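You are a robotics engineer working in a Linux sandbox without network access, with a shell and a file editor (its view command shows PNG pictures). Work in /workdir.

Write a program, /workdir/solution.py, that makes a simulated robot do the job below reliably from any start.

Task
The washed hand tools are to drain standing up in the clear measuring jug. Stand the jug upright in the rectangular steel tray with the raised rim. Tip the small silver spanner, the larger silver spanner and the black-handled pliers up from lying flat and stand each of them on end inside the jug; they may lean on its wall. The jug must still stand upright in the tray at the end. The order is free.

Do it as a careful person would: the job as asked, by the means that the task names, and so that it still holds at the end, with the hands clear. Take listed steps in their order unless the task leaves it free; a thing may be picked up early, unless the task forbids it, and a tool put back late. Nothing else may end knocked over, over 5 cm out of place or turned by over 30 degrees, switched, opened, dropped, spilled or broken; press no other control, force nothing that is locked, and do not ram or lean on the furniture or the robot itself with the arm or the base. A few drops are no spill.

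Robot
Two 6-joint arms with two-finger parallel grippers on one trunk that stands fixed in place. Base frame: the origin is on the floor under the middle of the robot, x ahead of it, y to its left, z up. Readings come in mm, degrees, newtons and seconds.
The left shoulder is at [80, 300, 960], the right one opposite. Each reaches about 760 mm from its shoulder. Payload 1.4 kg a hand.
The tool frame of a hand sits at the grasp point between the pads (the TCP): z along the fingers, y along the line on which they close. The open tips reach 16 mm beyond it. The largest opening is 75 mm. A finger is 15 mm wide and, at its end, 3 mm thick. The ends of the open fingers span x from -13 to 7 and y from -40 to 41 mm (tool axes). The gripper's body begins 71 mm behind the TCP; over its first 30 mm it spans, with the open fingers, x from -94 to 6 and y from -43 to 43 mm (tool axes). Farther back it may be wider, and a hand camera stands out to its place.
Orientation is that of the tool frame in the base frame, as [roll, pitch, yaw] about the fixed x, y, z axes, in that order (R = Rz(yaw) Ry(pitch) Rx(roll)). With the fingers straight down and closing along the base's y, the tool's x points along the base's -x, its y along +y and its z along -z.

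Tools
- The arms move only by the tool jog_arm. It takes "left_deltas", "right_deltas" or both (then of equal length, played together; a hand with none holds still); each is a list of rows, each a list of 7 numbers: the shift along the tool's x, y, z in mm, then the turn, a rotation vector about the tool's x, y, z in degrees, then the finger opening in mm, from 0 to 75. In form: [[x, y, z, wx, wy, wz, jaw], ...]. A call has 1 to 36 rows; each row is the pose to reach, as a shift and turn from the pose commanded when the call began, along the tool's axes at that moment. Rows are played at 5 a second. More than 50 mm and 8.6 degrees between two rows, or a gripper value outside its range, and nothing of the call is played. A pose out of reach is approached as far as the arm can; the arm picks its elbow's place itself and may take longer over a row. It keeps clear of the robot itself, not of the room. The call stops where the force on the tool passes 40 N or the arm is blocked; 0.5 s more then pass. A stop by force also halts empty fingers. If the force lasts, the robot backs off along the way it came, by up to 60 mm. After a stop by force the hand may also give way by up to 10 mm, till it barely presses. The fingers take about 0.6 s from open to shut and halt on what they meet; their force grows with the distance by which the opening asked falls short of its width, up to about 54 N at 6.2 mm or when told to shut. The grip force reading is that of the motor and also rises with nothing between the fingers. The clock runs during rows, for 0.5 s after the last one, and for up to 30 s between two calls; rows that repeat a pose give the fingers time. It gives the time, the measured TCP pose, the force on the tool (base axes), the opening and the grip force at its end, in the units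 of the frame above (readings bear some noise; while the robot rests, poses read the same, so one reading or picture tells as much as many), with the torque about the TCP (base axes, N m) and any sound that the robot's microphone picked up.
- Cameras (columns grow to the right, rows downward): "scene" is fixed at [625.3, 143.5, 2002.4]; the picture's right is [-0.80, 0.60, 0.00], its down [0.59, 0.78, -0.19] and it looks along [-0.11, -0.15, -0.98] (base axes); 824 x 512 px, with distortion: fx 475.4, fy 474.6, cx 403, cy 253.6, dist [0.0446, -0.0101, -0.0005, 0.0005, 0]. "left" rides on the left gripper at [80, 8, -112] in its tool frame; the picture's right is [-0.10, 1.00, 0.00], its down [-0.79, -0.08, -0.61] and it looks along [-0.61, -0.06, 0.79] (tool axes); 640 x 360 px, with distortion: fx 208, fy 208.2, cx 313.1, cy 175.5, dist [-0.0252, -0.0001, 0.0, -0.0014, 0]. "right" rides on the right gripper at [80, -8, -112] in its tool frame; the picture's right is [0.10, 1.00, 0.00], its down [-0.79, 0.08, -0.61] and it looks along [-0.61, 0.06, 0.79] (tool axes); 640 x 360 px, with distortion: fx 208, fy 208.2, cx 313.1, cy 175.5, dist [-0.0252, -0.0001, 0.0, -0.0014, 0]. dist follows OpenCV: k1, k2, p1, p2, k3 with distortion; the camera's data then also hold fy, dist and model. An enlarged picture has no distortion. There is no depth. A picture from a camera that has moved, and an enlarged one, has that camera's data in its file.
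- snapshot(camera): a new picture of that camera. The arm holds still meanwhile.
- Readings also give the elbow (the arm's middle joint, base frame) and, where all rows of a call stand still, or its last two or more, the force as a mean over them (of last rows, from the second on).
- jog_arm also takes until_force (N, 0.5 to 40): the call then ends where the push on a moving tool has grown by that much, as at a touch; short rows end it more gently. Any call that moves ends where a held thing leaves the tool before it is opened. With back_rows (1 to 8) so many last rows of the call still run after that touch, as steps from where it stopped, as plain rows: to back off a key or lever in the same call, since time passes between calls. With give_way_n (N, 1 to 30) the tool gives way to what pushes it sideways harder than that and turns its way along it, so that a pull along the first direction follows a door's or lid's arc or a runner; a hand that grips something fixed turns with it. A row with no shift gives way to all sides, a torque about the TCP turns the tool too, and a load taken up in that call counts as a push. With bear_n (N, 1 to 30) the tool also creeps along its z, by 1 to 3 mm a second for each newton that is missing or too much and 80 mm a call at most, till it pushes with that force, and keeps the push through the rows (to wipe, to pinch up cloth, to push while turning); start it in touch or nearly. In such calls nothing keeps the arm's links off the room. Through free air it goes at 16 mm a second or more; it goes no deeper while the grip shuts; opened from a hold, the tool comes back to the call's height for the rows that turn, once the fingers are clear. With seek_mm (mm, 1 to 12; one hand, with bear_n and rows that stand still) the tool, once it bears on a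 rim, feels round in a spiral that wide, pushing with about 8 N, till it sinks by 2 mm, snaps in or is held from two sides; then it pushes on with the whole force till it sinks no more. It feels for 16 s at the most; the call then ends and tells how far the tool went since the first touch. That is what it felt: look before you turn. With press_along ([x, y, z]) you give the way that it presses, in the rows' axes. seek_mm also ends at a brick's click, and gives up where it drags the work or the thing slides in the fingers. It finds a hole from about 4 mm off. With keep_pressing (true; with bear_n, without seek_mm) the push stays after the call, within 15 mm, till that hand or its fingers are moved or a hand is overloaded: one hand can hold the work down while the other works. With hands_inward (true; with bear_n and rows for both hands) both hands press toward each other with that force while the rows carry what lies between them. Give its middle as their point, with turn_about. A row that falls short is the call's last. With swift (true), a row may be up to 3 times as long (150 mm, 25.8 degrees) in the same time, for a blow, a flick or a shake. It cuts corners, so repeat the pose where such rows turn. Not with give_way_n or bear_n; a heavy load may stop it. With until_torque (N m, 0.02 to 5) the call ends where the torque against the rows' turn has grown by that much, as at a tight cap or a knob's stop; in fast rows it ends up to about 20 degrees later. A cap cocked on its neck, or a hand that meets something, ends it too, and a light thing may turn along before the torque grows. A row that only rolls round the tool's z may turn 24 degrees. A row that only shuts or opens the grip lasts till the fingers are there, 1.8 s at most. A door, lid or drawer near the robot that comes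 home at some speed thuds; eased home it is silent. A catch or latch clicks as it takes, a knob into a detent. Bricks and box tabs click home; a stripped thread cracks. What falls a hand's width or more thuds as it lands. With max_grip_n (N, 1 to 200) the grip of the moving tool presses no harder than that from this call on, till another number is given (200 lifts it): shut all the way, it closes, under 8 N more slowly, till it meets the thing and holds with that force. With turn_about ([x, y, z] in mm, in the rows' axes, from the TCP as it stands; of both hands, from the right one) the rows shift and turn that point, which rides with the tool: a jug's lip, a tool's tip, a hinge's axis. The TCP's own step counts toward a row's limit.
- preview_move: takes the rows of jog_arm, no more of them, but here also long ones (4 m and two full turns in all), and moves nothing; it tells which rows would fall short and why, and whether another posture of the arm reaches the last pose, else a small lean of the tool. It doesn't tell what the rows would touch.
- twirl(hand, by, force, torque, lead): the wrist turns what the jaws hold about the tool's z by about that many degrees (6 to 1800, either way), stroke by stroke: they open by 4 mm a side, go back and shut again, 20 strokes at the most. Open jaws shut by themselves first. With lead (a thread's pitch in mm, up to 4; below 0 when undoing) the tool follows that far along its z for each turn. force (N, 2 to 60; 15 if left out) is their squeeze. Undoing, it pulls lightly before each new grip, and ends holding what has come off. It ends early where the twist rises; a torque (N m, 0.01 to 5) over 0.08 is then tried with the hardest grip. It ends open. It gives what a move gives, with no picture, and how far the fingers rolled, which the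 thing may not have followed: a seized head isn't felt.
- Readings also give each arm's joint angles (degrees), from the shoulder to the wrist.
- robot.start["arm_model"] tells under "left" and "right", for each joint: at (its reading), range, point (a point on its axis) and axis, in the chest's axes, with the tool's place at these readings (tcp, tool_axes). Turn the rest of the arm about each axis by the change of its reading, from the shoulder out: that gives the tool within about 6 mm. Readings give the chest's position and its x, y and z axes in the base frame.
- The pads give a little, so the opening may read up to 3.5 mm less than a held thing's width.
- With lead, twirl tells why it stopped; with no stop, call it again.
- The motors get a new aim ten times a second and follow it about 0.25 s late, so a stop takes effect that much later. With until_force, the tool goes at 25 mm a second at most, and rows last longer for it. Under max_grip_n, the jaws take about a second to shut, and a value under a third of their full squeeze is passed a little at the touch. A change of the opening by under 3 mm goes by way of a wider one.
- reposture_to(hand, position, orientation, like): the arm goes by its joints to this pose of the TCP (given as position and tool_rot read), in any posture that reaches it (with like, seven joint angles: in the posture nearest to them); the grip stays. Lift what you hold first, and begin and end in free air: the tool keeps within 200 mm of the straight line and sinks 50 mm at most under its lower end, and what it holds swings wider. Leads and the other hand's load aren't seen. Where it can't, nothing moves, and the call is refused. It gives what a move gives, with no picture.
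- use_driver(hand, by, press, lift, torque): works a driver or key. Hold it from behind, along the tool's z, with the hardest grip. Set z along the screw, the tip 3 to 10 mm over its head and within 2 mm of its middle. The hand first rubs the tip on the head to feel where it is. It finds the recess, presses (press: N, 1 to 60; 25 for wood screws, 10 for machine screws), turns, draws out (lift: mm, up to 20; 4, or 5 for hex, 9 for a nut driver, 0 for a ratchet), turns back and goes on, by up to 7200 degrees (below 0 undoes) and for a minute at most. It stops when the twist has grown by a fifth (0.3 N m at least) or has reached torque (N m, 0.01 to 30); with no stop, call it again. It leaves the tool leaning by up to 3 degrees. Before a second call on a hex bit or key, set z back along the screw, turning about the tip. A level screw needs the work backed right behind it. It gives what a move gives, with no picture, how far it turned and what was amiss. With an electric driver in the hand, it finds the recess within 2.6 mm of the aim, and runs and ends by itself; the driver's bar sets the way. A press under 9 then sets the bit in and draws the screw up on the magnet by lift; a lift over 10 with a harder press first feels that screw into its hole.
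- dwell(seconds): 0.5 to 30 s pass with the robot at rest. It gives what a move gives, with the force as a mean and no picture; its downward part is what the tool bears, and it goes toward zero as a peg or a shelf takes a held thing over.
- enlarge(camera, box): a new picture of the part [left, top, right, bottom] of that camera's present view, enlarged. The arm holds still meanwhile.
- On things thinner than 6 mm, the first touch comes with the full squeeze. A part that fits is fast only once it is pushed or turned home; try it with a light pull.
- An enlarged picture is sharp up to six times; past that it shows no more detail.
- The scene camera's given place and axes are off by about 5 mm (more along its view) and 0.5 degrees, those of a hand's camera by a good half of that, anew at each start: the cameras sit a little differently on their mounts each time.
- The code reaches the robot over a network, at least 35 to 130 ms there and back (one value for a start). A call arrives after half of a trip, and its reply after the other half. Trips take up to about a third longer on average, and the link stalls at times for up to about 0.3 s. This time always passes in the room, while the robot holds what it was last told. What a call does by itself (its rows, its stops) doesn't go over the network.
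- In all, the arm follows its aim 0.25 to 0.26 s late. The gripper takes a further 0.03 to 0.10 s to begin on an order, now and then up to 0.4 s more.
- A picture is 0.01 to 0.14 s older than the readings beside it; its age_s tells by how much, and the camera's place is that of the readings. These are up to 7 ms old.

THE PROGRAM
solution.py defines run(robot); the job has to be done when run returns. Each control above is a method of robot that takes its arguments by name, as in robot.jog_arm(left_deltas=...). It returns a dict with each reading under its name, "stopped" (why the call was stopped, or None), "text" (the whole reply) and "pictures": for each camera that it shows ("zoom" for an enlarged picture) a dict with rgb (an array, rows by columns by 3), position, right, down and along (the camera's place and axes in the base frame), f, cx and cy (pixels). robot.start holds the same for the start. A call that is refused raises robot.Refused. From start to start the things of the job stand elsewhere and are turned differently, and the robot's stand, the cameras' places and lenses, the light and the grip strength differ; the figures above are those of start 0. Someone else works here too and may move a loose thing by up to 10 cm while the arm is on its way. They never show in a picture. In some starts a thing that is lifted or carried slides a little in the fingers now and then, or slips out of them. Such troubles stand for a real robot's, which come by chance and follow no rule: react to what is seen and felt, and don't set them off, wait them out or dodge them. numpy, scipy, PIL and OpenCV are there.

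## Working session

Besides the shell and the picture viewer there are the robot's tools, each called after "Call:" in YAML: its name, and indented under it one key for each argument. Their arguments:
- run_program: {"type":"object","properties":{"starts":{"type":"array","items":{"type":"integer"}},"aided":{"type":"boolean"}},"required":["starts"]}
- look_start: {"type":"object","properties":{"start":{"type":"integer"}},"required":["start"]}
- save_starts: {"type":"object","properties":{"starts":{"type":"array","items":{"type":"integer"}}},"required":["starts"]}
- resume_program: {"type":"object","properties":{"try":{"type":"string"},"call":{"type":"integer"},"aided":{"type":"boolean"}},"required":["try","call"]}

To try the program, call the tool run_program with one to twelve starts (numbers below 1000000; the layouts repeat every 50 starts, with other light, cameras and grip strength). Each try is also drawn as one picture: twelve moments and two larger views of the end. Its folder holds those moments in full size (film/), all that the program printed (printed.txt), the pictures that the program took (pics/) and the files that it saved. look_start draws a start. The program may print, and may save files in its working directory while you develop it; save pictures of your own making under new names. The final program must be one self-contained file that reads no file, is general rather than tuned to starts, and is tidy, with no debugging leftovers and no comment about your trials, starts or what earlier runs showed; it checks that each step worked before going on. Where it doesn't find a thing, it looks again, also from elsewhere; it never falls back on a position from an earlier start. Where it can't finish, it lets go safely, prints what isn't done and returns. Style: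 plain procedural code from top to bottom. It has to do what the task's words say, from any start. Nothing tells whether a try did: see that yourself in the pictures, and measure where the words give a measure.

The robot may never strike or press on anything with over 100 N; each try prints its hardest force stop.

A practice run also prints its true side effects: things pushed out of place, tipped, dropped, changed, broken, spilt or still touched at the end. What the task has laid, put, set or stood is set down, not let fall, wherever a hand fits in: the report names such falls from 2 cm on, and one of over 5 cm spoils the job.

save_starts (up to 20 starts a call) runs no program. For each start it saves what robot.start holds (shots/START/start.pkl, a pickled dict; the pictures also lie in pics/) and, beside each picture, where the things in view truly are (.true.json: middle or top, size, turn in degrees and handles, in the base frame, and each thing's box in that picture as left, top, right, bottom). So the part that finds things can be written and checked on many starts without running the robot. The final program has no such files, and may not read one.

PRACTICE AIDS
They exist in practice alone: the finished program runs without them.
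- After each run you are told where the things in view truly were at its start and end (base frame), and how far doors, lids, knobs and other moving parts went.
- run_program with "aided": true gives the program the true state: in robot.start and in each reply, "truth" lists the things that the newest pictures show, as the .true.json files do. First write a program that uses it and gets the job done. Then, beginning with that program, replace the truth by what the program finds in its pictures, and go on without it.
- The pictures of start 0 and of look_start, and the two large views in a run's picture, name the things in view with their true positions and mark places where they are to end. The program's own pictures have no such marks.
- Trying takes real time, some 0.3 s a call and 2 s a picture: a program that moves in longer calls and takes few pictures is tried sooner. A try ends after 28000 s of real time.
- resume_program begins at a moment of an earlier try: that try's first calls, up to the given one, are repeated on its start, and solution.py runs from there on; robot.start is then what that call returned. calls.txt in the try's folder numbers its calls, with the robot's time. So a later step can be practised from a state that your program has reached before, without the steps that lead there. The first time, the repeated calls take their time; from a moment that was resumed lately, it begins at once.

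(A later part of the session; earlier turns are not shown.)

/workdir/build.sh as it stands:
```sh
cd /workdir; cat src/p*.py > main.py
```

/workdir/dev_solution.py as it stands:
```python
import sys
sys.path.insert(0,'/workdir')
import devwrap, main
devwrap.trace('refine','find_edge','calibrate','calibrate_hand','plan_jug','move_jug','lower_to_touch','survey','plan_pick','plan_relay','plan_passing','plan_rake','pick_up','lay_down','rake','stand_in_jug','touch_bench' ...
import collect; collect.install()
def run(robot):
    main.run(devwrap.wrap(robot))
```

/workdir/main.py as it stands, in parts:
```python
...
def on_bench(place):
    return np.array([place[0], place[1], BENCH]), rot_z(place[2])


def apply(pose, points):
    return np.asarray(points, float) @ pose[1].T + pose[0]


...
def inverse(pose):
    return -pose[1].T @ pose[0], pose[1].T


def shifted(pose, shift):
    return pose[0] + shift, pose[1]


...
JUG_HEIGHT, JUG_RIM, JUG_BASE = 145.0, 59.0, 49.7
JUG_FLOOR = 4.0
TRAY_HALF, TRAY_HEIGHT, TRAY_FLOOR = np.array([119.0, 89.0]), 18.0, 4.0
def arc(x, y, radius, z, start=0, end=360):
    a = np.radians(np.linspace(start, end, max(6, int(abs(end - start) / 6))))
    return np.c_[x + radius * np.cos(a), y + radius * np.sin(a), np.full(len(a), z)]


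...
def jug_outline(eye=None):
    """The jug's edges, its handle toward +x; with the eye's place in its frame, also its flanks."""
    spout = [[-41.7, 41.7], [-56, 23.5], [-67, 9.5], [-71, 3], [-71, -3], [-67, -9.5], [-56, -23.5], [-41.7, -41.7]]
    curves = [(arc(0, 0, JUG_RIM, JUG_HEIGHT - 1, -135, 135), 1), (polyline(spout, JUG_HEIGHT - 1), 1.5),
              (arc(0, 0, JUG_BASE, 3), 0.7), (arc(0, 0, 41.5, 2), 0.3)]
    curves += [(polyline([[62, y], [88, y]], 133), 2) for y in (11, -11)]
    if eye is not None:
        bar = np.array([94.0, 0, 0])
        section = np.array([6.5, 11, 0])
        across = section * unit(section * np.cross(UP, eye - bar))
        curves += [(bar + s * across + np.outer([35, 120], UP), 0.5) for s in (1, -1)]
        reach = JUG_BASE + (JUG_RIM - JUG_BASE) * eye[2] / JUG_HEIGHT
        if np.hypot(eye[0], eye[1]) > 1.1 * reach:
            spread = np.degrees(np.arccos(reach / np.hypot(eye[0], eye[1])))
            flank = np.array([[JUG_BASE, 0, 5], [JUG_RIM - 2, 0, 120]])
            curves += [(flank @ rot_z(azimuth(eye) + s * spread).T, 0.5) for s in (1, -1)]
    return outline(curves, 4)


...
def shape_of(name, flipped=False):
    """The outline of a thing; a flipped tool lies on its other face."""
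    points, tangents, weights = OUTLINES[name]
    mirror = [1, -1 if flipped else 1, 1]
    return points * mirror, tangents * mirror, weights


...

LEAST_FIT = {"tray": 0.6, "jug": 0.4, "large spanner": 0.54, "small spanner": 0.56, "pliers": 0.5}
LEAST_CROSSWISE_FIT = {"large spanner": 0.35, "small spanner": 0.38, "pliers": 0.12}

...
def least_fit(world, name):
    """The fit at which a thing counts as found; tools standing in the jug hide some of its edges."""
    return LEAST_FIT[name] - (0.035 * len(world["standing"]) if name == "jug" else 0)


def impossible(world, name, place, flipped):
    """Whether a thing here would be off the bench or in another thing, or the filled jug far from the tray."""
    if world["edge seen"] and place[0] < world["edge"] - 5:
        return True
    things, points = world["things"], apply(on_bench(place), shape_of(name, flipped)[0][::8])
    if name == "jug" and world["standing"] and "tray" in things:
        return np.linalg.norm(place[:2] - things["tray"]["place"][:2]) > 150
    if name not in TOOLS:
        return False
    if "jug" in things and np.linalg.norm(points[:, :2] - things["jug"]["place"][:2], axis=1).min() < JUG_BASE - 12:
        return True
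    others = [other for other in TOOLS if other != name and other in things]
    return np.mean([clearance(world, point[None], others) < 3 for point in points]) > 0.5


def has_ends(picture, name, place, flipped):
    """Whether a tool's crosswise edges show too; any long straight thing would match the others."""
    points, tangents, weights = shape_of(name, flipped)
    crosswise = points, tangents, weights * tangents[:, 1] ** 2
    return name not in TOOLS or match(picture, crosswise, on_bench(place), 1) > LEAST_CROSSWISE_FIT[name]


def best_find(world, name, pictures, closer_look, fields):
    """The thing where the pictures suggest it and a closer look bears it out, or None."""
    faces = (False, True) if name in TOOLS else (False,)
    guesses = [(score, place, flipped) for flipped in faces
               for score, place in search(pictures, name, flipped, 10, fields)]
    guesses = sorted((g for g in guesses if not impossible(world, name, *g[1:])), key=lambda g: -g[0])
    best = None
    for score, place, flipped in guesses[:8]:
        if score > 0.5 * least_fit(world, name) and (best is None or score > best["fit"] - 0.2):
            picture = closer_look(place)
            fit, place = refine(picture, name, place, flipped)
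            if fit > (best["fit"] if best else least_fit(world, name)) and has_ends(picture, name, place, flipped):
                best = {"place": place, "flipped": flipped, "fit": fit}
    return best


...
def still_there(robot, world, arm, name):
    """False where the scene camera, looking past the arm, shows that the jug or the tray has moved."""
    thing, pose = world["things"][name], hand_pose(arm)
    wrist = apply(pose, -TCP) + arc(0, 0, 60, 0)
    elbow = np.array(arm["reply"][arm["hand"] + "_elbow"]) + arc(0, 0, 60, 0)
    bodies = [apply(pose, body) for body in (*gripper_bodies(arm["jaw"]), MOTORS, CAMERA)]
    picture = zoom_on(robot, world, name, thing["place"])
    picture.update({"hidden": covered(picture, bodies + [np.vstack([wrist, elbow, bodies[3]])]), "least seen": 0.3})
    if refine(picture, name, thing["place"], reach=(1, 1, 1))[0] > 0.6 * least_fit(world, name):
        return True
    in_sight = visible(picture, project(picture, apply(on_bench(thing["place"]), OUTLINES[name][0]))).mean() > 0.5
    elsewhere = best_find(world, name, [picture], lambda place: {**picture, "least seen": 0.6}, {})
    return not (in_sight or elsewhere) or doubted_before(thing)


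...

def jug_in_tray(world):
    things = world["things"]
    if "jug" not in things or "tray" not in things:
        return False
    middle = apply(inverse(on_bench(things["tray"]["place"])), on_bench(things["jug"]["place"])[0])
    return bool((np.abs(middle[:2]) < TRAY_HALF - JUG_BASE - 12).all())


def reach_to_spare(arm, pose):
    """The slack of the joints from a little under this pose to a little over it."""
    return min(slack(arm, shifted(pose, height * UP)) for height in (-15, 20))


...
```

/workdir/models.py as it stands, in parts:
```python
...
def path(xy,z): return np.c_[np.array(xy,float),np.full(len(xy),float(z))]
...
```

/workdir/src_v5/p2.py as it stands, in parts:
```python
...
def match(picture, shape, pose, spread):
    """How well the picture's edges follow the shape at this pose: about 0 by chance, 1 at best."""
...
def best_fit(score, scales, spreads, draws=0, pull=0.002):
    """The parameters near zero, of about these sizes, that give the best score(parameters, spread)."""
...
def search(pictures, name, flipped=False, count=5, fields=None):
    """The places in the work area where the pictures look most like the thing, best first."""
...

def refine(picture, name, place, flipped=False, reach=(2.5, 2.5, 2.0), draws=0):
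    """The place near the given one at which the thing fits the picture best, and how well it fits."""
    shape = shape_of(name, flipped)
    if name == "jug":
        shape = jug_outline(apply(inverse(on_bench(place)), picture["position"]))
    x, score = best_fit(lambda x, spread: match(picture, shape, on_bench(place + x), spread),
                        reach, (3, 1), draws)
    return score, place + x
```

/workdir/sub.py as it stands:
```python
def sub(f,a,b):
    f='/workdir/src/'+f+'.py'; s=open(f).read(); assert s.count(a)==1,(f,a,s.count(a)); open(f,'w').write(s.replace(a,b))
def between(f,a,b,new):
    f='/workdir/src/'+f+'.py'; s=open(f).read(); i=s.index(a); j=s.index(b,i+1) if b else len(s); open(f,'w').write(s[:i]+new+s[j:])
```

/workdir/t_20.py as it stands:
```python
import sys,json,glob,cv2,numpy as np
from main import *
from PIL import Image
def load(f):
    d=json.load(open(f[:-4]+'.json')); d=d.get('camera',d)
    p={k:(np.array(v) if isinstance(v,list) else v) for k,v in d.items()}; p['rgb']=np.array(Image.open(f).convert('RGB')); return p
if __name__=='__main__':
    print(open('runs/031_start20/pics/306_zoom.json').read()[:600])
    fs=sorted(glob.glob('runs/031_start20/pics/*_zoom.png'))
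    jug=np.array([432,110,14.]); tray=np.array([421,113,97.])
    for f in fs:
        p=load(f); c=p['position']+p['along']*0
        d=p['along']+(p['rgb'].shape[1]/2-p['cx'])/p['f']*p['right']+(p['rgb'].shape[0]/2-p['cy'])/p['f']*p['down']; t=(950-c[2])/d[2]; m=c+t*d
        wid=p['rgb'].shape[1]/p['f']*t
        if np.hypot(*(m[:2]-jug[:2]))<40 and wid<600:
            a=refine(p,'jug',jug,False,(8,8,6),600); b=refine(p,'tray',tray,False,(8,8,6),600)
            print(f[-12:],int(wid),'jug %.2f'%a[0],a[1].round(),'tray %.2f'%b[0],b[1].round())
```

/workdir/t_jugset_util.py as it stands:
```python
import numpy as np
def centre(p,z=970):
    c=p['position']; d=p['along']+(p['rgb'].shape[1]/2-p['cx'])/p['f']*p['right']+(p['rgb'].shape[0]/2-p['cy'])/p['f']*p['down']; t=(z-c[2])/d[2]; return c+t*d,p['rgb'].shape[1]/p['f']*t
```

```bash
cd /workdir && cat > /tmp/e1.py <<'E'
import sys; sys.path.insert(0,'/workdir')
from sub import *
sub('p1','(arc(0, 0, JUG_BASE, 3), 0.7), (arc(0, 0, 41.5, 2), 0.3)]','(arc(0, 0, JUG_BASE, 3), 0.7), (arc(0, 0, 45, JUG_FLOOR), 0.3)]')
between('p2','def refine(',None,'''def refine(picture, name, place, flipped=False, reach=(2.5, 2.5, 2.0), draws=0):
    """How well the thing fits the picture near this place, and where best; its size may be a little off."""
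    shape, sight = shape_of(name, flipped), on_bench(place)[0] - picture["position"]
    if name == "jug":
        shape = jug_outline(apply(inverse(on_bench(place)), picture["position"]))

    def score(x, spread):
        return match(picture, shape, shifted(on_bench(place + x[:3]), x[3] * sight), spread)

    x, fit = best_fit(score, (*reach, 0.009), (3, 1), draws)
    return fit, place + x[:3]


''')
sub('p5','LEAST_FIT = {"tray": 0.6, "jug": 0.4, "large spanner": 0.54, "small spanner": 0.56, "pliers": 0.5}\n',
 'LEAST_FIT = {"tray": 0.6, "jug": 0.44, "large spanner": 0.54, "small spanner": 0.56, "pliers": 0.5}\nLEAST_FIT_IN_TRAY = 0.3\n')
sub('p5','''def impossible(world''','''def fits_in_tray(world, place):
    """Whether the jug, at this place, stands inside the tray's rim."""
    if "tray" not in world["things"]:
        return False
    middle = apply(inverse(on_bench(world["things"]["tray"]["place"])), on_bench(place)[0])
    return bool((np.abs(middle[:2]) < TRAY_HALF - JUG_BASE - 12).all())


def impossible(world''')
sub('p5','''    """The thing where the pictures suggest it and a closer look bears it out, or None."""
''','''    """The thing where the pictures suggest it and a closer look bears it out, or None.

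    The clear jug may be faint against the bright tray, but nothing else there resembles it.
    """
''')
sub('p5','''        if score > 0.5 * least_fit(world, name) and (best is None or score > best["fit"] - 0.2):
            picture = closer_look(place)
            fit, place = refine(picture, name, place, flipped)
            if fit > (best["fit"] if best else least_fit(world, name)) and has_ends(picture, name, place, flipped):
''','''        least = LEAST_FIT_IN_TRAY if name == "jug" and fits_in_tray(world, place) else least_fit(world, name)
        if score > 0.5 * least and (best is None or score > best["fit"] - 0.2):
            picture = closer_look(place)
            fit, place = refine(picture, name, place, flipped)
            if fit > (best["fit"] if best else least) and has_ends(picture, name, place, flipped):
''')
sub('p5','reach=(1, 1, 1))[0] > 0.6 * least_fit(world, name):','reach=(1, 1, 1))[0] > 0.55 * least_fit(world, name):')
between('p6','def jug_in_tray(world):','def reach_to_spare','''def jug_in_tray(world):
    return "jug" in world["things"] and fits_in_tray(world, world["things"]["jug"]["place"])


''')
E
python /tmp/e1.py; tail -c 200 src/p2.py | cat -A | tail -4; git diff --stat 2>/dev/null; tail -c 100 src_v5/p2.py | cat -A | tail -3; sh build.sh; grep -n -B3 "^# -----" main.py | grep -c '^[0-9]*-$'; grep -c "^# -----" main.py
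cat > t_jugglob.py <<'E'
# global search for the jug on the tiles of a run, with the jug in the tray
from t_20 import *
import os,pickle
from t_jugset_util import centre
S=pickle.load(open('keep/jugset.pkl','rb')); Fa=pickle.load(open('keep/jugfalse.pkl','rb'))
T=[(s[1],refine(load(s[0]),'jug',s[2])[0],s[0]) for s in S]; F=[(s[1],refine(load(s[0]),'jug',s[2])[0]) for s in Fa]
print(' '.join(f"k{k}:{min(t[1] for t in T if t[0]==k):.2f}/{np.median([t[1] for t in T if t[0]==k]):.2f}" for k in (0,1,2,3,4,9)),'s20',[round(t[1],2) for t in T if 'start20' in t[2]],' '.join(f"{k}:{max(t[1] for t in F if t[0]==k):.2f}/{np.median([t[1] for t in F if t[0]==k]):.2f}" for k in ('any','in')))
fs=sorted(glob.glob('runs/031_start20/pics/*_zoom.png'),key=lambda f:int(os.path.basename(f).split('_')[0]))
P=[(f,load(f)) for f in fs]; tl=[(f,p) for f,p in P if centre(p,900)[1]>790]
for i in range(0,len(tl),4):
    g=search([p for f,p in tl[i:i+4]],'jug',False,10); print(tl[i][0][-12:],[(round(float(s),2),*pl.astype(int).tolist()) for s,pl in g[:4]],[ (k,round(float(s),2)) for k,(s,pl) in enumerate(g) if np.hypot(*(pl[:2]-[425,119]))<8])
E
python t_jugglob.py
```

```text
    x, fit = best_fit(score, (*reach, 0.009), (3, 1), draws)$
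    return fit, place + x[:3]$
$
$
    return score, place + x$
$
$
26
13
k0:0.54/0.66 k1:0.49/0.56 k2:0.46/0.54 k3:0.42/0.49 k4:0.36/0.44 k9:0.42/0.49 s20 [0.5, 0.44] any:0.40/0.27 in:0.24/0.18
003_zoom.png [(0.46, 556, -232, 18), (0.28, 706, 268, 18), (0.26, 626, -576, 24), (0.26, 604, -576, 318)] []
069_zoom.png [(0.46, 636, -218, 12), (0.28, 706, 266, 18), (0.27, 644, -334, 102), (0.26, 622, -576, 36)] []
102_zoom.png [(0.32, 426, 120, 12), (0.28, 706, 268, 18), (0.26, 622, -576, 36), (0.26, 604, -576, 318)] [(0, 0.32)]
216_zoom.png [(0.31, 426, 120, 12), (0.27, 706, 268, 18), (0.26, 622, -576, 36), (0.26, 604, -578, 318)] [(0, 0.31)]
317_zoom.png [(0.27, 706, 268, 18), (0.26, 622, -576, 36), (0.26, 604, -578, 318), (0.25, 800, 342, 330)] [(4, 0.25)]
354_zoom.png [(0.27, 706, 268, 18), (0.26, 622, -576, 36), (0.25, 604, -576, 318), (0.25, 800, 342, 318)] [(4, 0.25)]
392_zoom.png [(0.27, 706, 268, 18), (0.26, 622, -576, 36), (0.26, 606, -576, 324), (0.25, 800, 342, 330)] [(4, 0.25)]
```

```bash
cd /workdir/runs/031_start20 && sed -n 42,66p calls.txt | cut -c1-200; ls pics | grep png | sed -n 28,50p | tr '\n' ' '; ls film; cd /workdir; python - <<'E'
from t_20 import *
import os
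from t_jugset_util import centre
fs=sorted(glob.glob('runs/031_start20/pics/*_zoom.png'),key=lambda f:int(os.path.basename(f).split('_')[0]))
ims=[]
for f in fs:
    n=int(os.path.basename(f).split('_')[0])
    p=load(f); m,w=centre(p)
    if 40<n<76 and m[1]<-150 and w<450: print(n,m.round(),int(w)); ims.append(cv2.resize(p['rgb'],None,fx=.6,fy=.6))
Image.fromarray(np.clip(np.hstack(ims[:3])*1.5,0,255).astype(np.uint8)).save('/tmp/a.png')
E
```

```text
42 73.9 s enlarge
43 74.3 s enlarge
44 82.6 s jog_arm
45 82.7 s enlarge
46 85.4 s jog_arm
47 86.4 s jog_arm
48 87.4 s jog_arm
49 90.1 s jog_arm
50 95.1 s jog_arm
51 95.9 s reposture_to
52 96.0 s enlarge
53 96.4 s enlarge
54 96.9 s enlarge
55 97.3 s enlarge
56 97.7 s enlarge
57 98.2 s enlarge
58 98.3 s enlarge
59 98.4 s enlarge
60 98.6 s enlarge
61 99.3 s enlarge
62 105.7 s jog_arm
63 105.8 s enlarge
64 108.5 s jog_arm
65 109.7 s jog_arm
66 112.1 s jog_arm
050_zoom.png 051_zoom.png 052_zoom.png 055_zoom.png 064_zoom.png 065_zoom.png 066_zoom.png 067_zoom.png 068_zoom.png 069_zoom.png 070_zoom.png 071_zoom.png 072_zoom.png 073_zoom.png 076_zoom.png 084_zoom.png 097_zoom.png 098_zoom.png 099_zoom.png 100_zoom.png 101_zoom.png 102_zoom.png 103_zoom.png 00_0s.png
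01_34s.png
02_67s.png
03_95s.png
04_126s.png
05_166s.png
06_197s.png
07_251s.png
08_311s.png
09_387s.png
10_481s.png
11_587s.png
49 [ 556. -230.  970.] 400
55 [ 556. -230.  970.] 400
65 [ 556. -230.  970.] 400
73 [ 636. -219.  970.] 400
```

View /tmp/a.png

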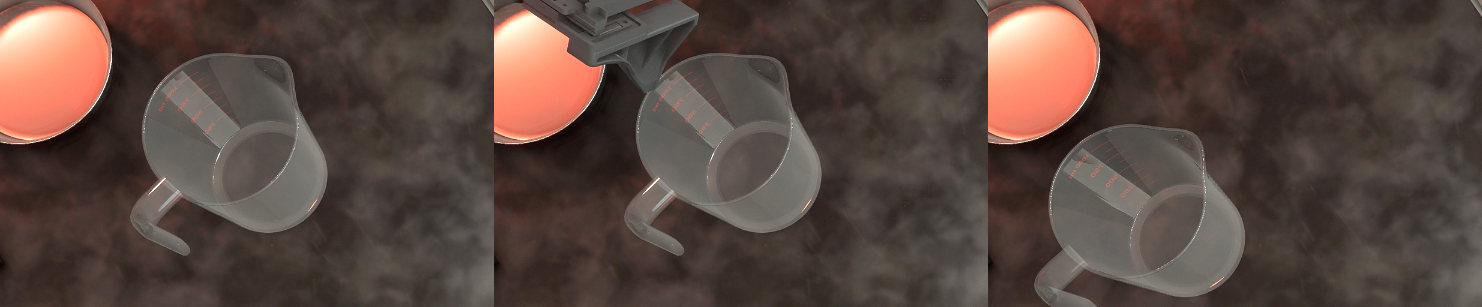

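```bash
cd /workdir && cp dev_solution.py solution.py && cat collect.py | head -20
```

```text
"""dev: logs and saves the side views"""
import pickle, numpy as np, main, devwrap
from main import *
def install(save=True):
    f=main.hanging_grip; h=main.put_in_jug; sw=main.start_watching; ch=main.clear_hands; S={'n':0}; D={}
    def slim(p): return {k:v for k,v in p.items() if k!='edges'}
    def f2(empty,picture,arm,name,thing,grip):
        fit,seen=f(empty,picture,arm,name,thing,grip); T=devwrap.truth(S['r'].last).get(name.split()[0]); H=hand_pose(arm)
        P0,P=chain(H,inverse(grip['pose'])),chain(H,inverse(seen['pose'])); tilt=lambda P: np.degrees(np.arccos(P[1][2,2]))
        c=[0,(18 if name=='pliers' else 0)*(-1 if thing['flipped'] else 1),4]
        devwrap.log(f"SIDE {name.split()[0]} fit {fit:.2f} turn {turn_vector(seen['pose'][1].T@grip['pose'][1])} foot moved {np.linalg.norm(foot_in_hand(seen)-foot_in_hand(grip)):.0f} tilt plan {tilt(P0):.0f} est {tilt(P):.0f} true {T and T['tilt']}",T and (np.array(T['centre'])-apply(P,c)))
        D.setdefault('tops',[]).append(dict(empty=slim(empty),picture=slim(picture),arm={k:arm[k] for k in('hand','offsets','shift','jaw')}|{'reply':{k:v for k,v in arm['reply'].items() if k not in('pictures','truth')}},name=name,thing=dict(thing),grip=grip,truth=T))
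        return fit,seen
    def sw2(*a):
        r=S['w']=sw(*a); devwrap.log('WATCH',r and hand_pose(r[0])[0]); return r
    def h2(robot,world,arm,name,grip):
        D.clear(); S['r']=robot; j=world['things']['jug']['place'].copy()
        D.update(name=name,jug=j,thing=dict(world['things'][name]),tray=world['things']['tray']['place'].copy(),scene_before=slim(zoom(robot,world,on_bench(j)[0],600)))
        r=h(robot,world,arm,name,grip); D['result']=r; D['scene_after']=slim(zoom(robot,world,on_bench(j)[0],600)); D['truth_after']=devwrap.truth(robot.last)
        S['n']+=1
```

Call:
run_program:
  starts: [20,70,120,71,73,111]
  aided: true

```text
start 20: the program ran to its end; ended at 511 s after 326 calls; force stops 0; side effects: none; picture: runs/032_start20/film.png
truly, at the start (base frame, mm): measuring jug middle [579.0, -238.0, 972.0], turned 13.0 degrees; drying tray top [421.0, 113.0, 901.0], turned 97.0 degrees; spanner middle [389.0, 473.0, 903.0], turned -55.0 degrees; oil jug top [565.0, -241.0, 904.0], turned 13.0 degrees; spanner middle [487.0, 469.0, 904.0], turned -100.0 degrees; circlip pliers middle [569.0, 373.0, 905.0], turned 90.0 degrees; drying tray middle [421.0, 113.0, 909.0], turned 97.0 degrees; steel tongs middle [466.0, -586.0, 908.0], turned -90.0 degrees; pliers handle middle [599.0, 355.0, 906.0], turned to -0.0 degrees (shut 0.0, open 14.0); neutral switch middle [689.0, 204.0, 910.0], turned -135.0 degrees; heater dial middle [555.0, -718.0, 936.0], turned to 0.0 degrees (shut 0.0, open 90.0); breather middle [692.0, 183.0, 907.0], turned 37.0 degrees; pump drive gear middle [711.0, 254.0, 907.0], turned -96.0 degrees; washer middle [690.0, 162.0, 901.0], turned -90.0 degrees; pump ring gear middle [716.0, 254.0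, 907.0], turned -95.0 degrees; spanners drawer middle [510.0, -250.0, 740.0], slid to 0.0 (shut 0.0, open 400.0)
truly, at the end (base frame, mm): measuring jug middle [440.0, 107.0, 976.0], turned 17.0 degrees; spanner middle [460.0, 105.0, 977.0], turned -172.0 degrees; spanner middle [428.0, 94.0, 982.0], turned -31.0 degrees; circlip pliers middle [426.0, 100.0, 987.0], turned 142.0 degrees; steel tongs middle [466.0, -586.0, 908.0], turned -90.0 degrees
truly, parts that move: pliers handle turns from 0 (shut) to 14 (open) degrees: -0 at the start, -0 to 4.4 on the way, -0 at the end; heater dial turns from 0 (shut) to 90 (open) degrees: 0 at the start, 0 to 0 on the way, 0 at the end; spanners drawer slides from 0 (shut) to 400 (open) mm: 0 at the start, 0 to 0 on the way, 0 at the end; bolted input shaft turns from 0 (shut) to 360 (open) degrees: 0 at the start, 0 to 0 on the way, 0 at the end; bolt shank slides from 0 (shut) to 42 (open) mm: 0 at the start, 0 to 0 on the way, 0 at the end; outer mounting bolt turns from 0 (shut) to 9474 (open) degrees: 0 at the start, 0 to 0 on the way, 0 at the end; bearings drawer slides from 0 (shut) to 400 (open) mm: 0 at the start, 0 to 0 on the way, 0 at the end; inner mounting bolt turns from 0 (shut) to 14283 (open) degrees: 0 at the start, 0 to 0 on the way, 0 at the end
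Looking again: the fingers missed the small spanner.
The jug stands in the tray with all three tools in it.

start 70: the program ran to its end; ended at 451 s after 301 calls; force stops 0; side effects: none; picture: runs/032_start70/film.png
truly, at the start (base frame, mm): measuring jug middle [579.0, -238.0, 972.0], turned 13.0 degrees; drying tray top [421.0, 113.0, 901.0], turned 97.0 degrees; spanner middle [389.0, 473.0, 903.0], turned -55.0 degrees; oil jug top [565.0, -241.0, 904.0], turned 13.0 degrees; spanner middle [487.0, 469.0, 904.0], turned -100.0 degrees; circlip pliers middle [569.0, 373.0, 905.0], turned 90.0 degrees; drying tray middle [421.0, 113.0, 909.0], turned 97.0 degrees; steel tongs middle [466.0, -586.0, 908.0], turned -90.0 degrees; pliers handle middle [599.0, 355.0, 906.0], turned to -0.0 degrees (shut 0.0, open 14.0); neutral switch middle [689.0, 204.0, 910.0], turned -135.0 degrees; heater dial middle [555.0, -718.0, 936.0], turned to 0.0 degrees (shut 0.0, open 90.0); breather middle [692.0, 183.0, 907.0], turned 37.0 degrees; pump drive gear middle [711.0, 254.0, 907.0], turned -96.0 degrees; washer middle [690.0, 162.0, 901.0], turned -90.0 degrees; pump ring gear middle [716.0, 254.0, 907.0], turned -95.0 degrees; cap nut middle [693.0, 148.0, 904.0], turned -90.0 degrees
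truly, at the end (base frame, mm): measuring jug middle [447.0, 113.0, 976.0], turned 20.0 degrees; spanner middle [462.0, 113.0, 975.0], turned 168.0 degrees; oil jug top [433.0, 108.0, 908.0], turned 20.0 degrees; spanner middle [434.0, 98.0, 982.0], turned -31.0 degrees; circlip pliers middle [437.0, 108.0, 988.0], turned 145.0 degrees; steel tongs middle [466.0, -586.0, 908.0], turned -90.0 degrees; inspection cover middle [450.0, 810.0, 904.0], turned -90.0 degrees
truly, parts that move: pliers handle turns from 0 (shut) to 14 (open) degrees: -0 at the start, -0 to -0 on the way, -0 at the end; heater dial turns from 0 (shut) to 90 (open) degrees: 0 at the start, 0 to 0 on the way, 0 at the end; bolted input shaft turns from 0 (shut) to 360 (open) degrees: 0 at the start, 0 to 0 on the way, 0 at the end; spanners drawer slides from 0 (shut) to 400 (open) mm: 0 at the start, 0 to 0 on the way, 0 at the end; bearings drawer slides from 0 (shut) to 400 (open) mm: 0 at the start, 0 to 0 on the way, 0 at the end; inner mounting bolt turns from 0 (shut) to 14283 (open) degrees: 0 at the start, 0 to 0 on the way, 0 at the end; bolt shank slides from 0 (shut) to 63 (open) mm: 0 at the start, 0 to 0 on the way, 0 at the end
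Looking again: the large spanner did not show under the hand.
The jug stands in the tray with all three tools in it.

start 120: the program ran to its end; ended at 387 s after 257 calls; force stops 0; side effects: none; picture: runs/032_start120/film.png
truly, at the start (base frame, mm): measuring jug middle [579.0, -238.0, 972.0], turned 13.0 degrees; drying tray top [421.0, 113.0, 901.0], turned 97.0 degrees; spanner middle [389.0, 473.0, 903.0], turned -55.0 degrees; oil jug top [565.0, -241.0, 904.0], turned 13.0 degrees; spanner middle [487.0, 469.0, 904.0], turned -100.0 degrees; circlip pliers middle [569.0, 373.0, 905.0], turned 90.0 degrees; drying tray middle [421.0, 113.0, 909.0], turned 97.0 degrees; steel tongs middle [466.0, -586.0, 908.0], turned -90.0 degrees; pliers handle middle [599.0, 355.0, 906.0], turned to -0.0 degrees (shut 0.0, open 14.0); neutral switch middle [689.0, 204.0, 910.0], turned -135.0 degrees; heater dial middle [555.0, -718.0, 936.0], turned to 0.0 degrees (shut 0.0, open 90.0); breather middle [692.0, 183.0, 907.0], turned 37.0 degrees; pump drive gear middle [711.0, 254.0, 907.0], turned -96.0 degrees; washer middle [690.0, 162.0, 901.0], turned -90.0 degrees; pump ring gear middle [716.0, 254.0, 907.0], turned -95.0 degrees; spanners drawer middle [510.0, -250.0, 740.0], slid to 0.0 (shut 0.0, open 400.0)
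truly, at the end (base frame, mm): measuring jug middle [438.0, 112.0, 976.0], turned 15.0 degrees; spanner middle [456.0, 103.0, 976.0], turned 142.0 degrees; spanner middle [438.0, 104.0, 985.0], turned -53.0 degrees; circlip pliers middle [423.0, 99.0, 989.0], turned 172.0 degrees; steel tongs middle [466.0, -586.0, 908.0], turned -90.0 degrees; inspection cover middle [450.0, 810.0, 904.0], turned -90.0 degrees
truly, parts that move: pliers handle turns from 0 (shut) to 14 (open) degrees: -0 at the start, -0 to 0.7 on the way, 0.1 at the end; heater dial turns from 0 (shut) to 90 (open) degrees: 0 at the start, 0 to 0 on the way, 0 at the end; spanners drawer slides from 0 (shut) to 400 (open) mm: 0 at the start, 0 to 0 on the way, 0 at the end; bolted input shaft turns from 0 (shut) to 360 (open) degrees: 0 at the start, 0 to 0 on the way, 0 at the end; bolt shank slides from 0 (shut) to 42 (open) mm: 0 at the start, 0 to 0 on the way, 0 at the end; bearings drawer slides from 0 (shut) to 400 (open) mm: 0 at the start, 0 to 0 on the way, 0 at the end; inner mounting bolt turns from 0 (shut) to 14283 (open) degrees: 0 at the start, 0 to 0 on the way, 0 at the end; bolt shank slides from 0 (shut) to 63 (open) mm: 0 at the start, 0 to 0 on the way, 0 at the end
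The jug stands in the tray with all three tools in it.

start 71: the program ran to its end; ended at 559 s after 362 calls; force stops 0; side effects: none; picture: runs/032_start71/film.png
truly, at the start (base frame, mm): measuring jug middle [608.0, -296.0, 972.0], turned 121.0 degrees; drying tray top [540.0, -48.0, 901.0], turned -87.0 degrees; spanner middle [431.0, 195.0, 903.0], turned 51.0 degrees; oil jug top [615.0, -309.0, 904.0], turned 121.0 degrees; spanner middle [585.0, 179.0, 904.0], turned 171.0 degrees; circlip pliers middle [623.0, 329.0, 905.0], turned 108.0 degrees; spanners drawer middle [560.0, -400.0, 740.0], slid to 0.0 (shut 0.0, open 400.0); drying tray middle [540.0, -48.0, 909.0], turned -87.0 degrees; pliers handle middle [657.0, 321.0, 906.0], turned to -0.0 degrees (shut 0.0, open 14.0); bearings drawer middle [560.0, -400.0, 624.0], slid to 0.0 (shut 0.0, open 400.0); inspection cover middle [500.0, 660.0, 904.0], turned -90.0 degrees
truly, at the end (base frame, mm): measuring jug middle [535.0, -72.0, 976.0], turned -122.0 degrees; spanner middle [574.0, -78.0, 977.0], turned 176.0 degrees; oil jug top [543.0, -60.0, 908.0], turned -122.0 degrees; spanner middle [555.0, -61.0, 983.0], turned -61.0 degrees; circlip pliers middle [537.0, -73.0, 989.0], turned 160.0 degrees; inspection cover middle [500.0, 660.0, 904.0], turned -90.0 degrees; steel tongs middle [516.0, -736.0, 908.0], turned -90.0 degrees
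truly, parts that move: spanners drawer slides from 0 (shut) to 400 (open) mm: 0 at the start, 0 to 0 on the way, 0 at the end; pliers handle turns from 0 (shut) to 14 (open) degrees: -0 at the start, -0 to 0.7 on the way, 0.7 at the end; bearings drawer slides from 0 (shut) to 400 (open) mm: 0 at the start, 0 to 0 on the way, 0 at the end; bolted input shaft turns from 0 (shut) to 360 (open) degrees: 0 at the start, 0 to 0 on the way, 0 at the end; bolt shank slides from 0 (shut) to 42 (open) mm: 0 at the start, 0 to 0 on the way, 0 at the end; outer mounting bolt turns from 0 (shut) to 9474 (open) degrees: 0 at the start, 0 to 0 on the way, 0 at the end; bolt shank slides from 0 (shut) to 63 (open) mm: 0 at the start, 0 to 0 on the way, 0 at the end; inner mounting bolt turns from 0 (shut) to 14283 (open) degrees: 0 at the start, 0 to 0 on the way, 0 at the end
Looking again: the fingers missed the jug's wall.
Looking again: the small spanner slipped out of the fingers.
Looking again: the pliers slipped out of the fingers.
The jug stands in the tray with all three tools in it.

start 73: the program ran to its end; ended at 539 s after 354 calls; force stops 0; side effects: none; picture: runs/032_start73/film.png
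truly, at the start (base frame, mm): measuring jug middle [505.0, -320.0, 972.0], turned 117.0 degrees; drying tray top [505.0, -5.0, 901.0], turned 1.0 degrees; spanner middle [466.0, 493.0, 903.0], turned -95.0 degrees; oil jug top [512.0, -333.0, 904.0], turned 117.0 degrees; spanner middle [530.0, 350.0, 904.0], turned -90.0 degrees; circlip pliers middle [600.0, 350.0, 905.0], turned -90.0 degrees; pliers handle middle [570.0, 369.0, 906.0], turned to -0.0 degrees (shut 0.0, open 14.0); spanners drawer middle [560.0, -300.0, 740.0], slid to 0.0 (shut 0.0, open 400.0); drying tray middle [505.0, -5.0, 909.0], turned 1.0 degrees; bearings drawer middle [560.0, -300.0, 624.0], slid to 0.0 (shut 0.0, open 400.0); steel tongs middle [516.0, -636.0, 908.0], turned -90.0 degrees
truly, at the end (base frame, mm): measuring jug middle [504.0, -22.0, 976.0], turned -106.0 degrees; drying tray top [505.0, -5.0, 901.0], turned 1.0 degrees; spanner middle [545.0, -14.0, 977.0], turned 18.0 degrees; oil jug top [508.0, -8.0, 908.0], turned -106.0 degrees; spanner middle [518.0, -31.0, 989.0], turned -73.0 degrees; circlip pliers middle [511.0, -12.0, 986.0], turned 157.0 degrees; steel tongs middle [516.0, -636.0, 908.0], turned -90.0 degrees; inspection cover middle [500.0, 760.0, 904.0], turned -90.0 degrees
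truly, parts that move: pliers handle turns from 0 (shut) to 14 (open) degrees: -0 at the start, -0 to 1.7 on the way, 1 at the end; spanners drawer slides from 0 (shut) to 400 (open) mm: 0 at the start, 0 to 0 on the way, 0 at the end; bearings drawer slides from 0 (shut) to 400 (open) mm: 0 at the start, 0 to 0 on the way, 0 at the end; bolted input shaft turns from 0 (shut) to 360 (open) degrees: 0 at the start, 0 to 0 on the way, 0 at the end; heater dial turns from 0 (shut) to 90 (open) degrees: 0 at the start, 0 to 0 on the way, 0 at the end; bolt shank slides from 0 (shut) to 42 (open) mm: 0 at the start, 0 to 0 on the way, 0 at the end; inner mounting bolt turns from 0 (shut) to 14283 (open) degrees: 0 at the start, 0 to 0 on the way, 0 at the end; bolt shank slides from 0 (shut) to 63 (open) mm: 0 at the start, 0 to 0 on the way, 0 at the end
Looking again: the pliers did not show under the hand.
The jug stands in the tray with all three tools in it.

start 111: the program ran to its end; ended at 474 s after 304 calls; force stops 0; side effects: none; picture: runs/032_start111/film.png
truly, at the start (base frame, mm): measuring jug middle [465.0, -368.0, 972.0], turned -48.0 degrees; drying tray top [478.0, 0.0, 901.0], turned 69.0 degrees; spanner middle [483.0, 345.0, 903.0], turned 87.0 degrees; oil jug top [455.0, -357.0, 904.0], turned -48.0 degrees; spanner middle [536.0, 284.0, 904.0], turned 92.0 degrees; circlip pliers middle [624.0, 274.0, 905.0], turned -70.0 degrees; pliers handle middle [589.0, 281.0, 906.0], turned to -0.0 degrees (shut 0.0, open 14.0); spanners drawer middle [560.0, -400.0, 740.0], slid to 0.0 (shut 0.0, open 400.0); drying tray middle [478.0, 0.0, 909.0], turned 69.0 degrees; steel tongs middle [516.0, -736.0, 908.0], turned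 -90.0 degrees; bearings drawer middle [560.0, -400.0, 624.0], slid to 0.0 (shut 0.0, open 400.0); inspection cover middle [500.0, 660.0, 904.0], turned -90.0 degrees
truly, at the end (base frame, mm): measuring jug middle [488.0, -16.0, 976.0], turned -57.0 degrees; spanner middle [513.0, -2.0, 976.0], turned -174.0 degrees; spanner middle [477.0, -42.0, 993.0], turned -67.0 degrees; circlip pliers middle [482.0, -9.0, 986.0], turned 150.0 degrees; inspection cover middle [500.0, 660.0, 904.0], turned -90.0 degrees
truly, parts that move: pliers handle turns from 0 (shut) to 14 (open) degrees: -0 at the start, -0 to -0 on the way, -0 at the end; spanners drawer slides from 0 (shut) to 400 (open) mm: 0 at the start, 0 to 0 on the way, 0 at the end; bearings drawer slides from 0 (shut) to 400 (open) mm: 0 at the start, 0 to 0 on the way, 0 at the end; bolted input shaft turns from 0 (shut) to 360 (open) degrees: 0 at the start, 0 to 0 on the way, 0 at the end; heater dial turns from 0 (shut) to 90 (open) degrees: 0 at the start, 0 to 0 on the way, 0 at the end
Looking again: the fingers missed the jug's wall.
The jug stands in the tray with all three tools in it.
```

```bash
cd /workdir && for s in 71 111; do echo == $s; n=$(grep -n "^move_jug" runs/032_start$s/log.txt | head -1 | cut -d: -f1); sed -n "$((n-12)),$((n+6))p" runs/032_start$s/log.txt | grep -v "^refine" | cut -c1-190; done; python t_tilts.py 032
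```

```text
== 71
survey() -> None [2.5s]
CAL left [-1.1  0.6 -0.4  0.8 -0.3 -2.3] [ 4.4 -8.3 -1.4] (0.46,0.53)
calibrate_hand(left) -> True [5.7s]
plan_jug(right) -> (([ -9.5 56.2 140. ],.),[545.1 -51. 200.5]) [0.3s]
  #47 t89.2 r n20 err [-1.3 0.2 2.4] [ 0.1 -0.1 0.2] at [ 571.2 -346.6 1107.4] F[-5.4, -1.1, -4.0] w50.0/50 g0.1 
  #48 enlarge scene jug[521,-304,972]y123t0z900 small[431,195,903]y51t1z899 large[585,179,904]y171t1z898 pliers[623,329,905]y108t0z898 tray[540,-48,909]y-87t0z900
best_find(jug (pic) {4.0:.,142.0:.}) -> None [0.4s]
still_there(right jug) -> True [0.5s]
  #49 t92.4 r n10 err [ 4.8 -4.5 18.8] [-1.3 -3.2 -0.8] at [ 576.8 -352. 1058.7] F[3.1, 1.4, 3.7] w50.0/50 g0.4 
  #50 t93.5 r n1 err [ 3.4 -3.6 16.4] [-1.1 -2.6 -0.4] at [ 576.1 -350.7 1056.8] F[2.1, 1.3, 4.7] w29.7/30 g0.1 
  #51 t96.1 r n10 err [ 0.2 -0.7 -7.5] [ 0.1 0.8 -0.2] at [ 572.7 -347.6 1096.9] F[7.0, 1.2, 4.2] w29.7/30 g0.1 
move_jug(right ([ -9.5 56.2 140. ],.) [545.1 -51. 200.5]) -> the fingers missed the jug's wall [0.5s]
  #52 t100.8 r n20 err [1.6 0.7 0.5] [0. 0.2 0.2] at [ 159.2 -550.7 1088.3] F[0.6, -3.6, 4.7] w29.7/30 g0.1 
  #53 reposture_to 
  #54 enlarge scene jug[520,-296,972]y128t0z900 small[431,195,903]y51t1z899 large[585,179,904]y171t1z898 pliers[623,329,905]y108t0z898
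  #55 enlarge scene jug[520,-296,972]y128t0z900 small[431,195,903]y51t1z899 large[585,179,904]y171t1z898 pliers[623,329,905]y108t0z898
== 111
survey() -> None [2.4s]
CAL left [ 0.6  0.5 -0.1  1.4  2.4 -5.3] [6.4 1.9 0.1] (0.45,0.48)
calibrate_hand(left) -> True [5.5s]
plan_jug(right) -> (([ 28.1 -49.6 140. ],.),[479.1  6.9 312.2]) [0.7s]
  #46 t88.7 r n16 err [-1. -0.6 5.2] [-0.2 -0.5 -0.2] at [ 437.3 -402.4 1109.6] F[3.0, -0.2, 4.8] w50.1/50 g0.1 
  #47 enlarge scene jug[465,-368,972]y-48t0z900 small[483,345,903]y87t1z899 large[536,284,904]y92t1z898 pliers[624,274,905]y-70t0z898
still_there(right jug) -> True [0.1s]
  #48 t91.5 r n10 err [ 4.9 -1.8 8.3] [-0.6 -1.6 0. ] at [ 443.6 -403.6 1048. ] F[5.7, -1.6, 5.0] w50.1/50 g0.2 
  #49 t92.7 r n1 err [ 2.8 -1.7 4.8] [-0.4 -0.9 -0.1] at [ 441.4 -403.1 1045. ] F[1.1, -0.5, 1.5] w0.0/0 g40.9 
  #50 t93.8 r n1 err [ 2.4 -1.9 4.6] [-0.3 -0.8 -0.2] at [ 440.9 -403.4 1044.7] F[1.5, -0.8, 1.1] w29.9/30 g0.1 
  #51 t96.4 r n10 err [-0.6 0.  0.2] [-0.2 -0.3 -0.1] at [ 438. -401.9 1105.1] F[-4.9, 2.4, -4.8] w29.9/30 g0.1 
move_jug(right ([ 28.1 -49.6 140. ],.) [479.1  6.9 312.2]) -> the fingers missed the jug's wall [0.1s]
  #52 t100.3 r n16 err [1.6 0.1 2.2] [-0.4 -0.3 0.1] at [ 143.8 -532.6 1083.1] F[-1.3, 2.2, -2.8] w29.9/30 g0.0 
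  #53 reposture_to 
  #54 enlarge scene jug[488,-425,972]y-53t0z900 small[483,345,903]y87t1z899 large[536,284,904]y92t1z898 pliers[624,274,905]y-70t0z898
  #55 enlarge scene jug[488,-425,972]y-53t0z900 small[483,345,903]y87t1z899 large[536,284,904]y92t1z898 pliers[624,274,905]y-70t0z898
032_111 l:s a30b0 x-52 s3.61 z1035 j0,0 [75 - -] | l:l a18b0 x53 s-0.7 z1048 j0,0 [75 75 -] | l:p a8b10 x-64 s-2.1 z1055 j0,1 [74 75 60]
032_120 l:s a30b0 x-52 s-3.6 z1028 j0,0 [76 - -] | l:l a24b0 x54 s-2.5 z1042 j0,0 [76 63 -] | l:p a8b0 x-63 s-1.2 z1059 j0,0 [80 59 60]
032_20 l:s a18b0 x-65 s-0.9 z1044 j0,0 [76 - -] | l:l a24b0 x54 s-3.3 z1041 j0,0 [76 55 -] | l:p a8b0 x-63 s17.1 z1073 j1,1 [75 56 61]
032_70 l:s a30b0 x-52 s-4.0 z1027 j0,0 [75 - -] | l:l a30b0 x56 s-6.8 z1039 j0,0 [75 57 -] | l:p a8b0 x-63 s19.1 z1077 j5,-1 [73 56 61]
032_71 l:s a24b0 x-50 s5.48 z1035 j0,0 [76 - -] | l:l a24b0 x54 s-1.2 z1049 j0,0 [76 55 -] | l:p a8b-10 x-63 s5.81 z1067 j0,0 [77 57 60]
032_73 l:s a30b0 x48 s-0.3 z1026 j0,0 [77 - -] | l:l a12b0 x51 s-2.5 z1039 j0,0 [77 64 -] | l:p a0b10 x-62 s-4.6 z1050 j0,0 [77 66 58]
```

```bash
cd /workdir && n=$(grep -n "^pick_up.*missed" runs/032_start20/log.txt | head -1 | cut -d: -f1); sed -n "$((n-24)),$((n+5))p" runs/032_start20/log.txt | grep -v "^refine" | cut -c1-200
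```

```text
plan_pick(left small spanner -4.50) -> grip(a30 b0 [-52.    0.   16.4]) [0.7s]
  #83 enlarge scene jug[446,109,976]y13t0z904 small[389,473,903]y-55t1z899 large[487,469,904]y-100t1z898 pliers[569,373,905]y90t0z898
  #84 enlarge scene jug[446,109,976]y13t0z904 small[389,473,903]y-55t1z899 large[487,469,904]y-100t1z898 pliers[569,373,905]y90t0z898
  #85 t157.4 r n26 err [-1.4 -2.4 -1.5] [-0.3 0.5 -0.7] at [ 377.3 -231.6 1127.4] F[-6.1, 1.5, -6.3] w74.6/75 g0.0 
  #86 t159.7 r n8 err [ 0.1 -2.7 -0.9] [-0.4 -0.1 -0.6] at [ 368.3 -151.7 1142.8] F[0.1, -0.8, -1.2] w74.6/75 g0.0 
  #87 dwell 
  #88 snapshot right jug[446,109,976]y13t0z904 small[389,473,903]y-55t1z899 large[487,469,904]y-100t1z898 pliers[569,373,905]y90t0z898 tray[421,113,909]y97t0z900
WATCH [ 368.3 -151.7 1142.8]
  #89 t165.4 l n19 err [-3.5 -0.2 0.9] [ 0.6 0.1 -0.2] at [349.9 526.7 962.2] F[-3.4, -5.9, -2.1] w37.9/38 g0.0 
  #90 snapshot left jug[446,109,976]y13t0z904 small[392,484,903]y-55t1z899 large[487,469,904]y-100t1z898 pliers[569,373,905]y90t0z898 tray[421,113,909]y97t0z900
seen_from_hand(left small spanner {place:[382.2 483.7 304. ],flipped:False,fit:0.82} ([353.1 526.8 916.4],.)) -> (0.69,([353.2 528.2 916.4],.)) [0.2s]
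  #91 t167.9 l n8 err [-1.8 1.5 4. ] [ 1.  0.1 -0.2] at [351.6 529.2 936. ] F[-0.9, 0.6, 1.2] w37.9/38 g0.0 
  #92 t168.7 l n1 err [-2.7 1.5 2.7] [ 0.8 0.2 -0.2] at [352.1 528.7 934.8] F[-1.6, -1.5, 0.9] w37.9/38 g0.1 
  #93 t169.6 l n1 err [-1.3 1.7 3.7] [ 1.  0.1 -0.2] at [353.7 528.9 932. ] F[-0.9, 1.7, 2.8] w37.9/38 g0.1 
  #94 t170.4 l n1 err [-1.3 1.9 4.2] [ 1.  0.1 -0.2] at [353.8 529. 928.5] F[-1.5, -0.4, 1.4] w37.9/38 g0.1 
  #95 t171.2 l n1 err [-1.9 1.2 3.5] [ 0.9 0.2 -0.2] at [353. 527.9 923.6] F[-1.8, -2.7, 1.3] w37.9/38 g0.1 
  #96 t172.1 l n1 err [-1.2 2.2 4.1] [ 1.1 0.1 -0.3] at [354.1 529.6 920.3] F[0.5, -0.1, 1.2] w37.9/38 g0.1 
  #97 t172.9 l n1 err [-1.5 2.  4.1] [ 1.  0.1 -0.2] at [353.7 528.9 916.8] F[-1.7, -1.1, 2.3] w37.9/38 g0.1 
  #98 t173.7 l n1 err [-1.3 2.2 7.4] [ 1.1 0. -0.2] at [353.3 529.4 915.3] F[-0.5, 1.5, 3.9] w37.9/38 g0.3 
  #99 t174.5 l n1 err [-1.2 2.6 11.3] [ 1.1 -0.2 -0.1] at [353.9 529.5 915.7] F[-0.2, 3.9, 4.3] w37.9/38 g0.1 
lower_to_touch(left 894.36 11 923.36) -> True [0.0s]
touch_bench(left ([353.2 528.2 916.4],.)) -> True [0.0s]
  #100 t175.6 l n1 err [-3.6 0.9 11.1] [ 0.2 -0.2 0.1] at [351.5 528.1 915.2] F[-1.3, 0.7, 4.1] w0.1/0 g41.3 
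  #101 t178.2 l n10 err [ 0.6 -0.6 -5.9] [-1.6 0.2 0.5] at [353.9 527.6 956.3] F[-0.1, 0.4, -2.1] w38.1/38 g0.1 
pick_up(left small spanner grip(a30 b0 [-52.    0.   16.4])) -> the fingers missed the small spanner [0.3s]
put_in_jug(left small spanner grip(a30 b0 [-52.    0.   16.4])) -> the fingers missed the small spanner [0.6s]
  #102 enlarge scene jug[446,109,976]y13t0z904 small[410,554,903]y-49t1z899 large[487,469,904]y-100t1z898 pliers[569,373,905]y90t0z898 tray[421,113,909]y97t0z900
  #103 t182.7 l n19 err [ 1.9 -0.5 0.1] [-0.4 -0.4 -0.1] at [ 149.6 535.8 1075.1] F[0.8, 1.9, 2.1] w38.1/38 g0.1 
  #104 reposture_to 
  #105 t189.4 r n26 err [ 1.9 -0.4 -0.8] [0.1 0.3 0.3] at [ 216.1 -500.2 1113. ] F[-0.1, -0.7, 1.1] w74.6/75 g0.0 
```

```bash
cd /workdir && python - <<'E'
import glob,re
tot=0
for r in sorted(glob.glob('runs/02[789]_*')+glob.glob('runs/032_*')):
    L=open(r+'/log.txt').read().split('\n')
    for i,l in enumerate(L):
        if l.startswith('still_there'):
            tot+=1
            j=i-1; bf=None
            while not L[j].lstrip().startswith('#'):
                if L[j].startswith('best_find'): bf=L[j]
                j-=1
            first=L[j+1]; m=re.search(r'\((\w+ ?\w*) \[(.*?)\].*-> \(([-\d.]+)',first)
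            if bf or float(m.group(3))<0.3:
                t=re.search(r'jug\[(-?\d+),(-?\d+),(\d+)\]y(-?\d+)',L[j])
                print(r[5:],l[:40],'fit',m.group(3),'at',m.group(2),'true',t and t.groups(),'elsewhere' if bf and 'None' not in bf else '')
print(tot)
E
```

```text
027_start112 still_there(left jug) -> True [0.0s] fit 0.21 at 561.6 108.3 338.6 true ('577', '94', '976', '-22') 
027_start53 still_there(left jug) -> False [0.4s] fit 0.07 at 594.3 -56.5 259.7 true ('620', '-87', '976', '-108') elsewhere
028_start69 still_there(left jug) -> True [0.1s] fit 0.27 at 569.6 -67.2 327.7 true ('584', '-72', '976', '-31') 
028_start69 still_there(left jug) -> True [0.0s] fit 0.27 at 569.6 -67.2 327.8 true ('584', '-72', '976', '-31') 
028_start69 still_there(left jug) -> True [0.0s] fit 0.29 at 569.6 -67.3 327.9 true ('584', '-72', '976', '-31') 
029_start61 still_there(left jug) -> True [0.1s] fit 0.29 at 460.7 -9.3 260.5 true ('470', '-18', '976', '-100') 
029_start61 still_there(left jug) -> True [0.1s] fit 0.26 at 460.7 -9.3 260.5 true ('465', '-15', '976', '-98') 
029_start63 still_there(left jug) -> True [0.1s] fit 0.24 at 503.6 65.3 76.7 true ('511', '74', '976', '77') 
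029_start66 still_there(left jug) -> True [0.1s] fit 0.23 at 490.3 53.5 255.2 true ('483', '46', '976', '-105') 
032_start20 still_there(left jug) -> True [0.1s] fit 0.27 at 424.8 113.9 14.9 true ('439', '106', '976', '17') 
032_start71 still_there(right jug) -> True [0.5s] fit 0.03 at  616. -310.4 120.5 true ('521', '-304', '972', '123') 
161
```

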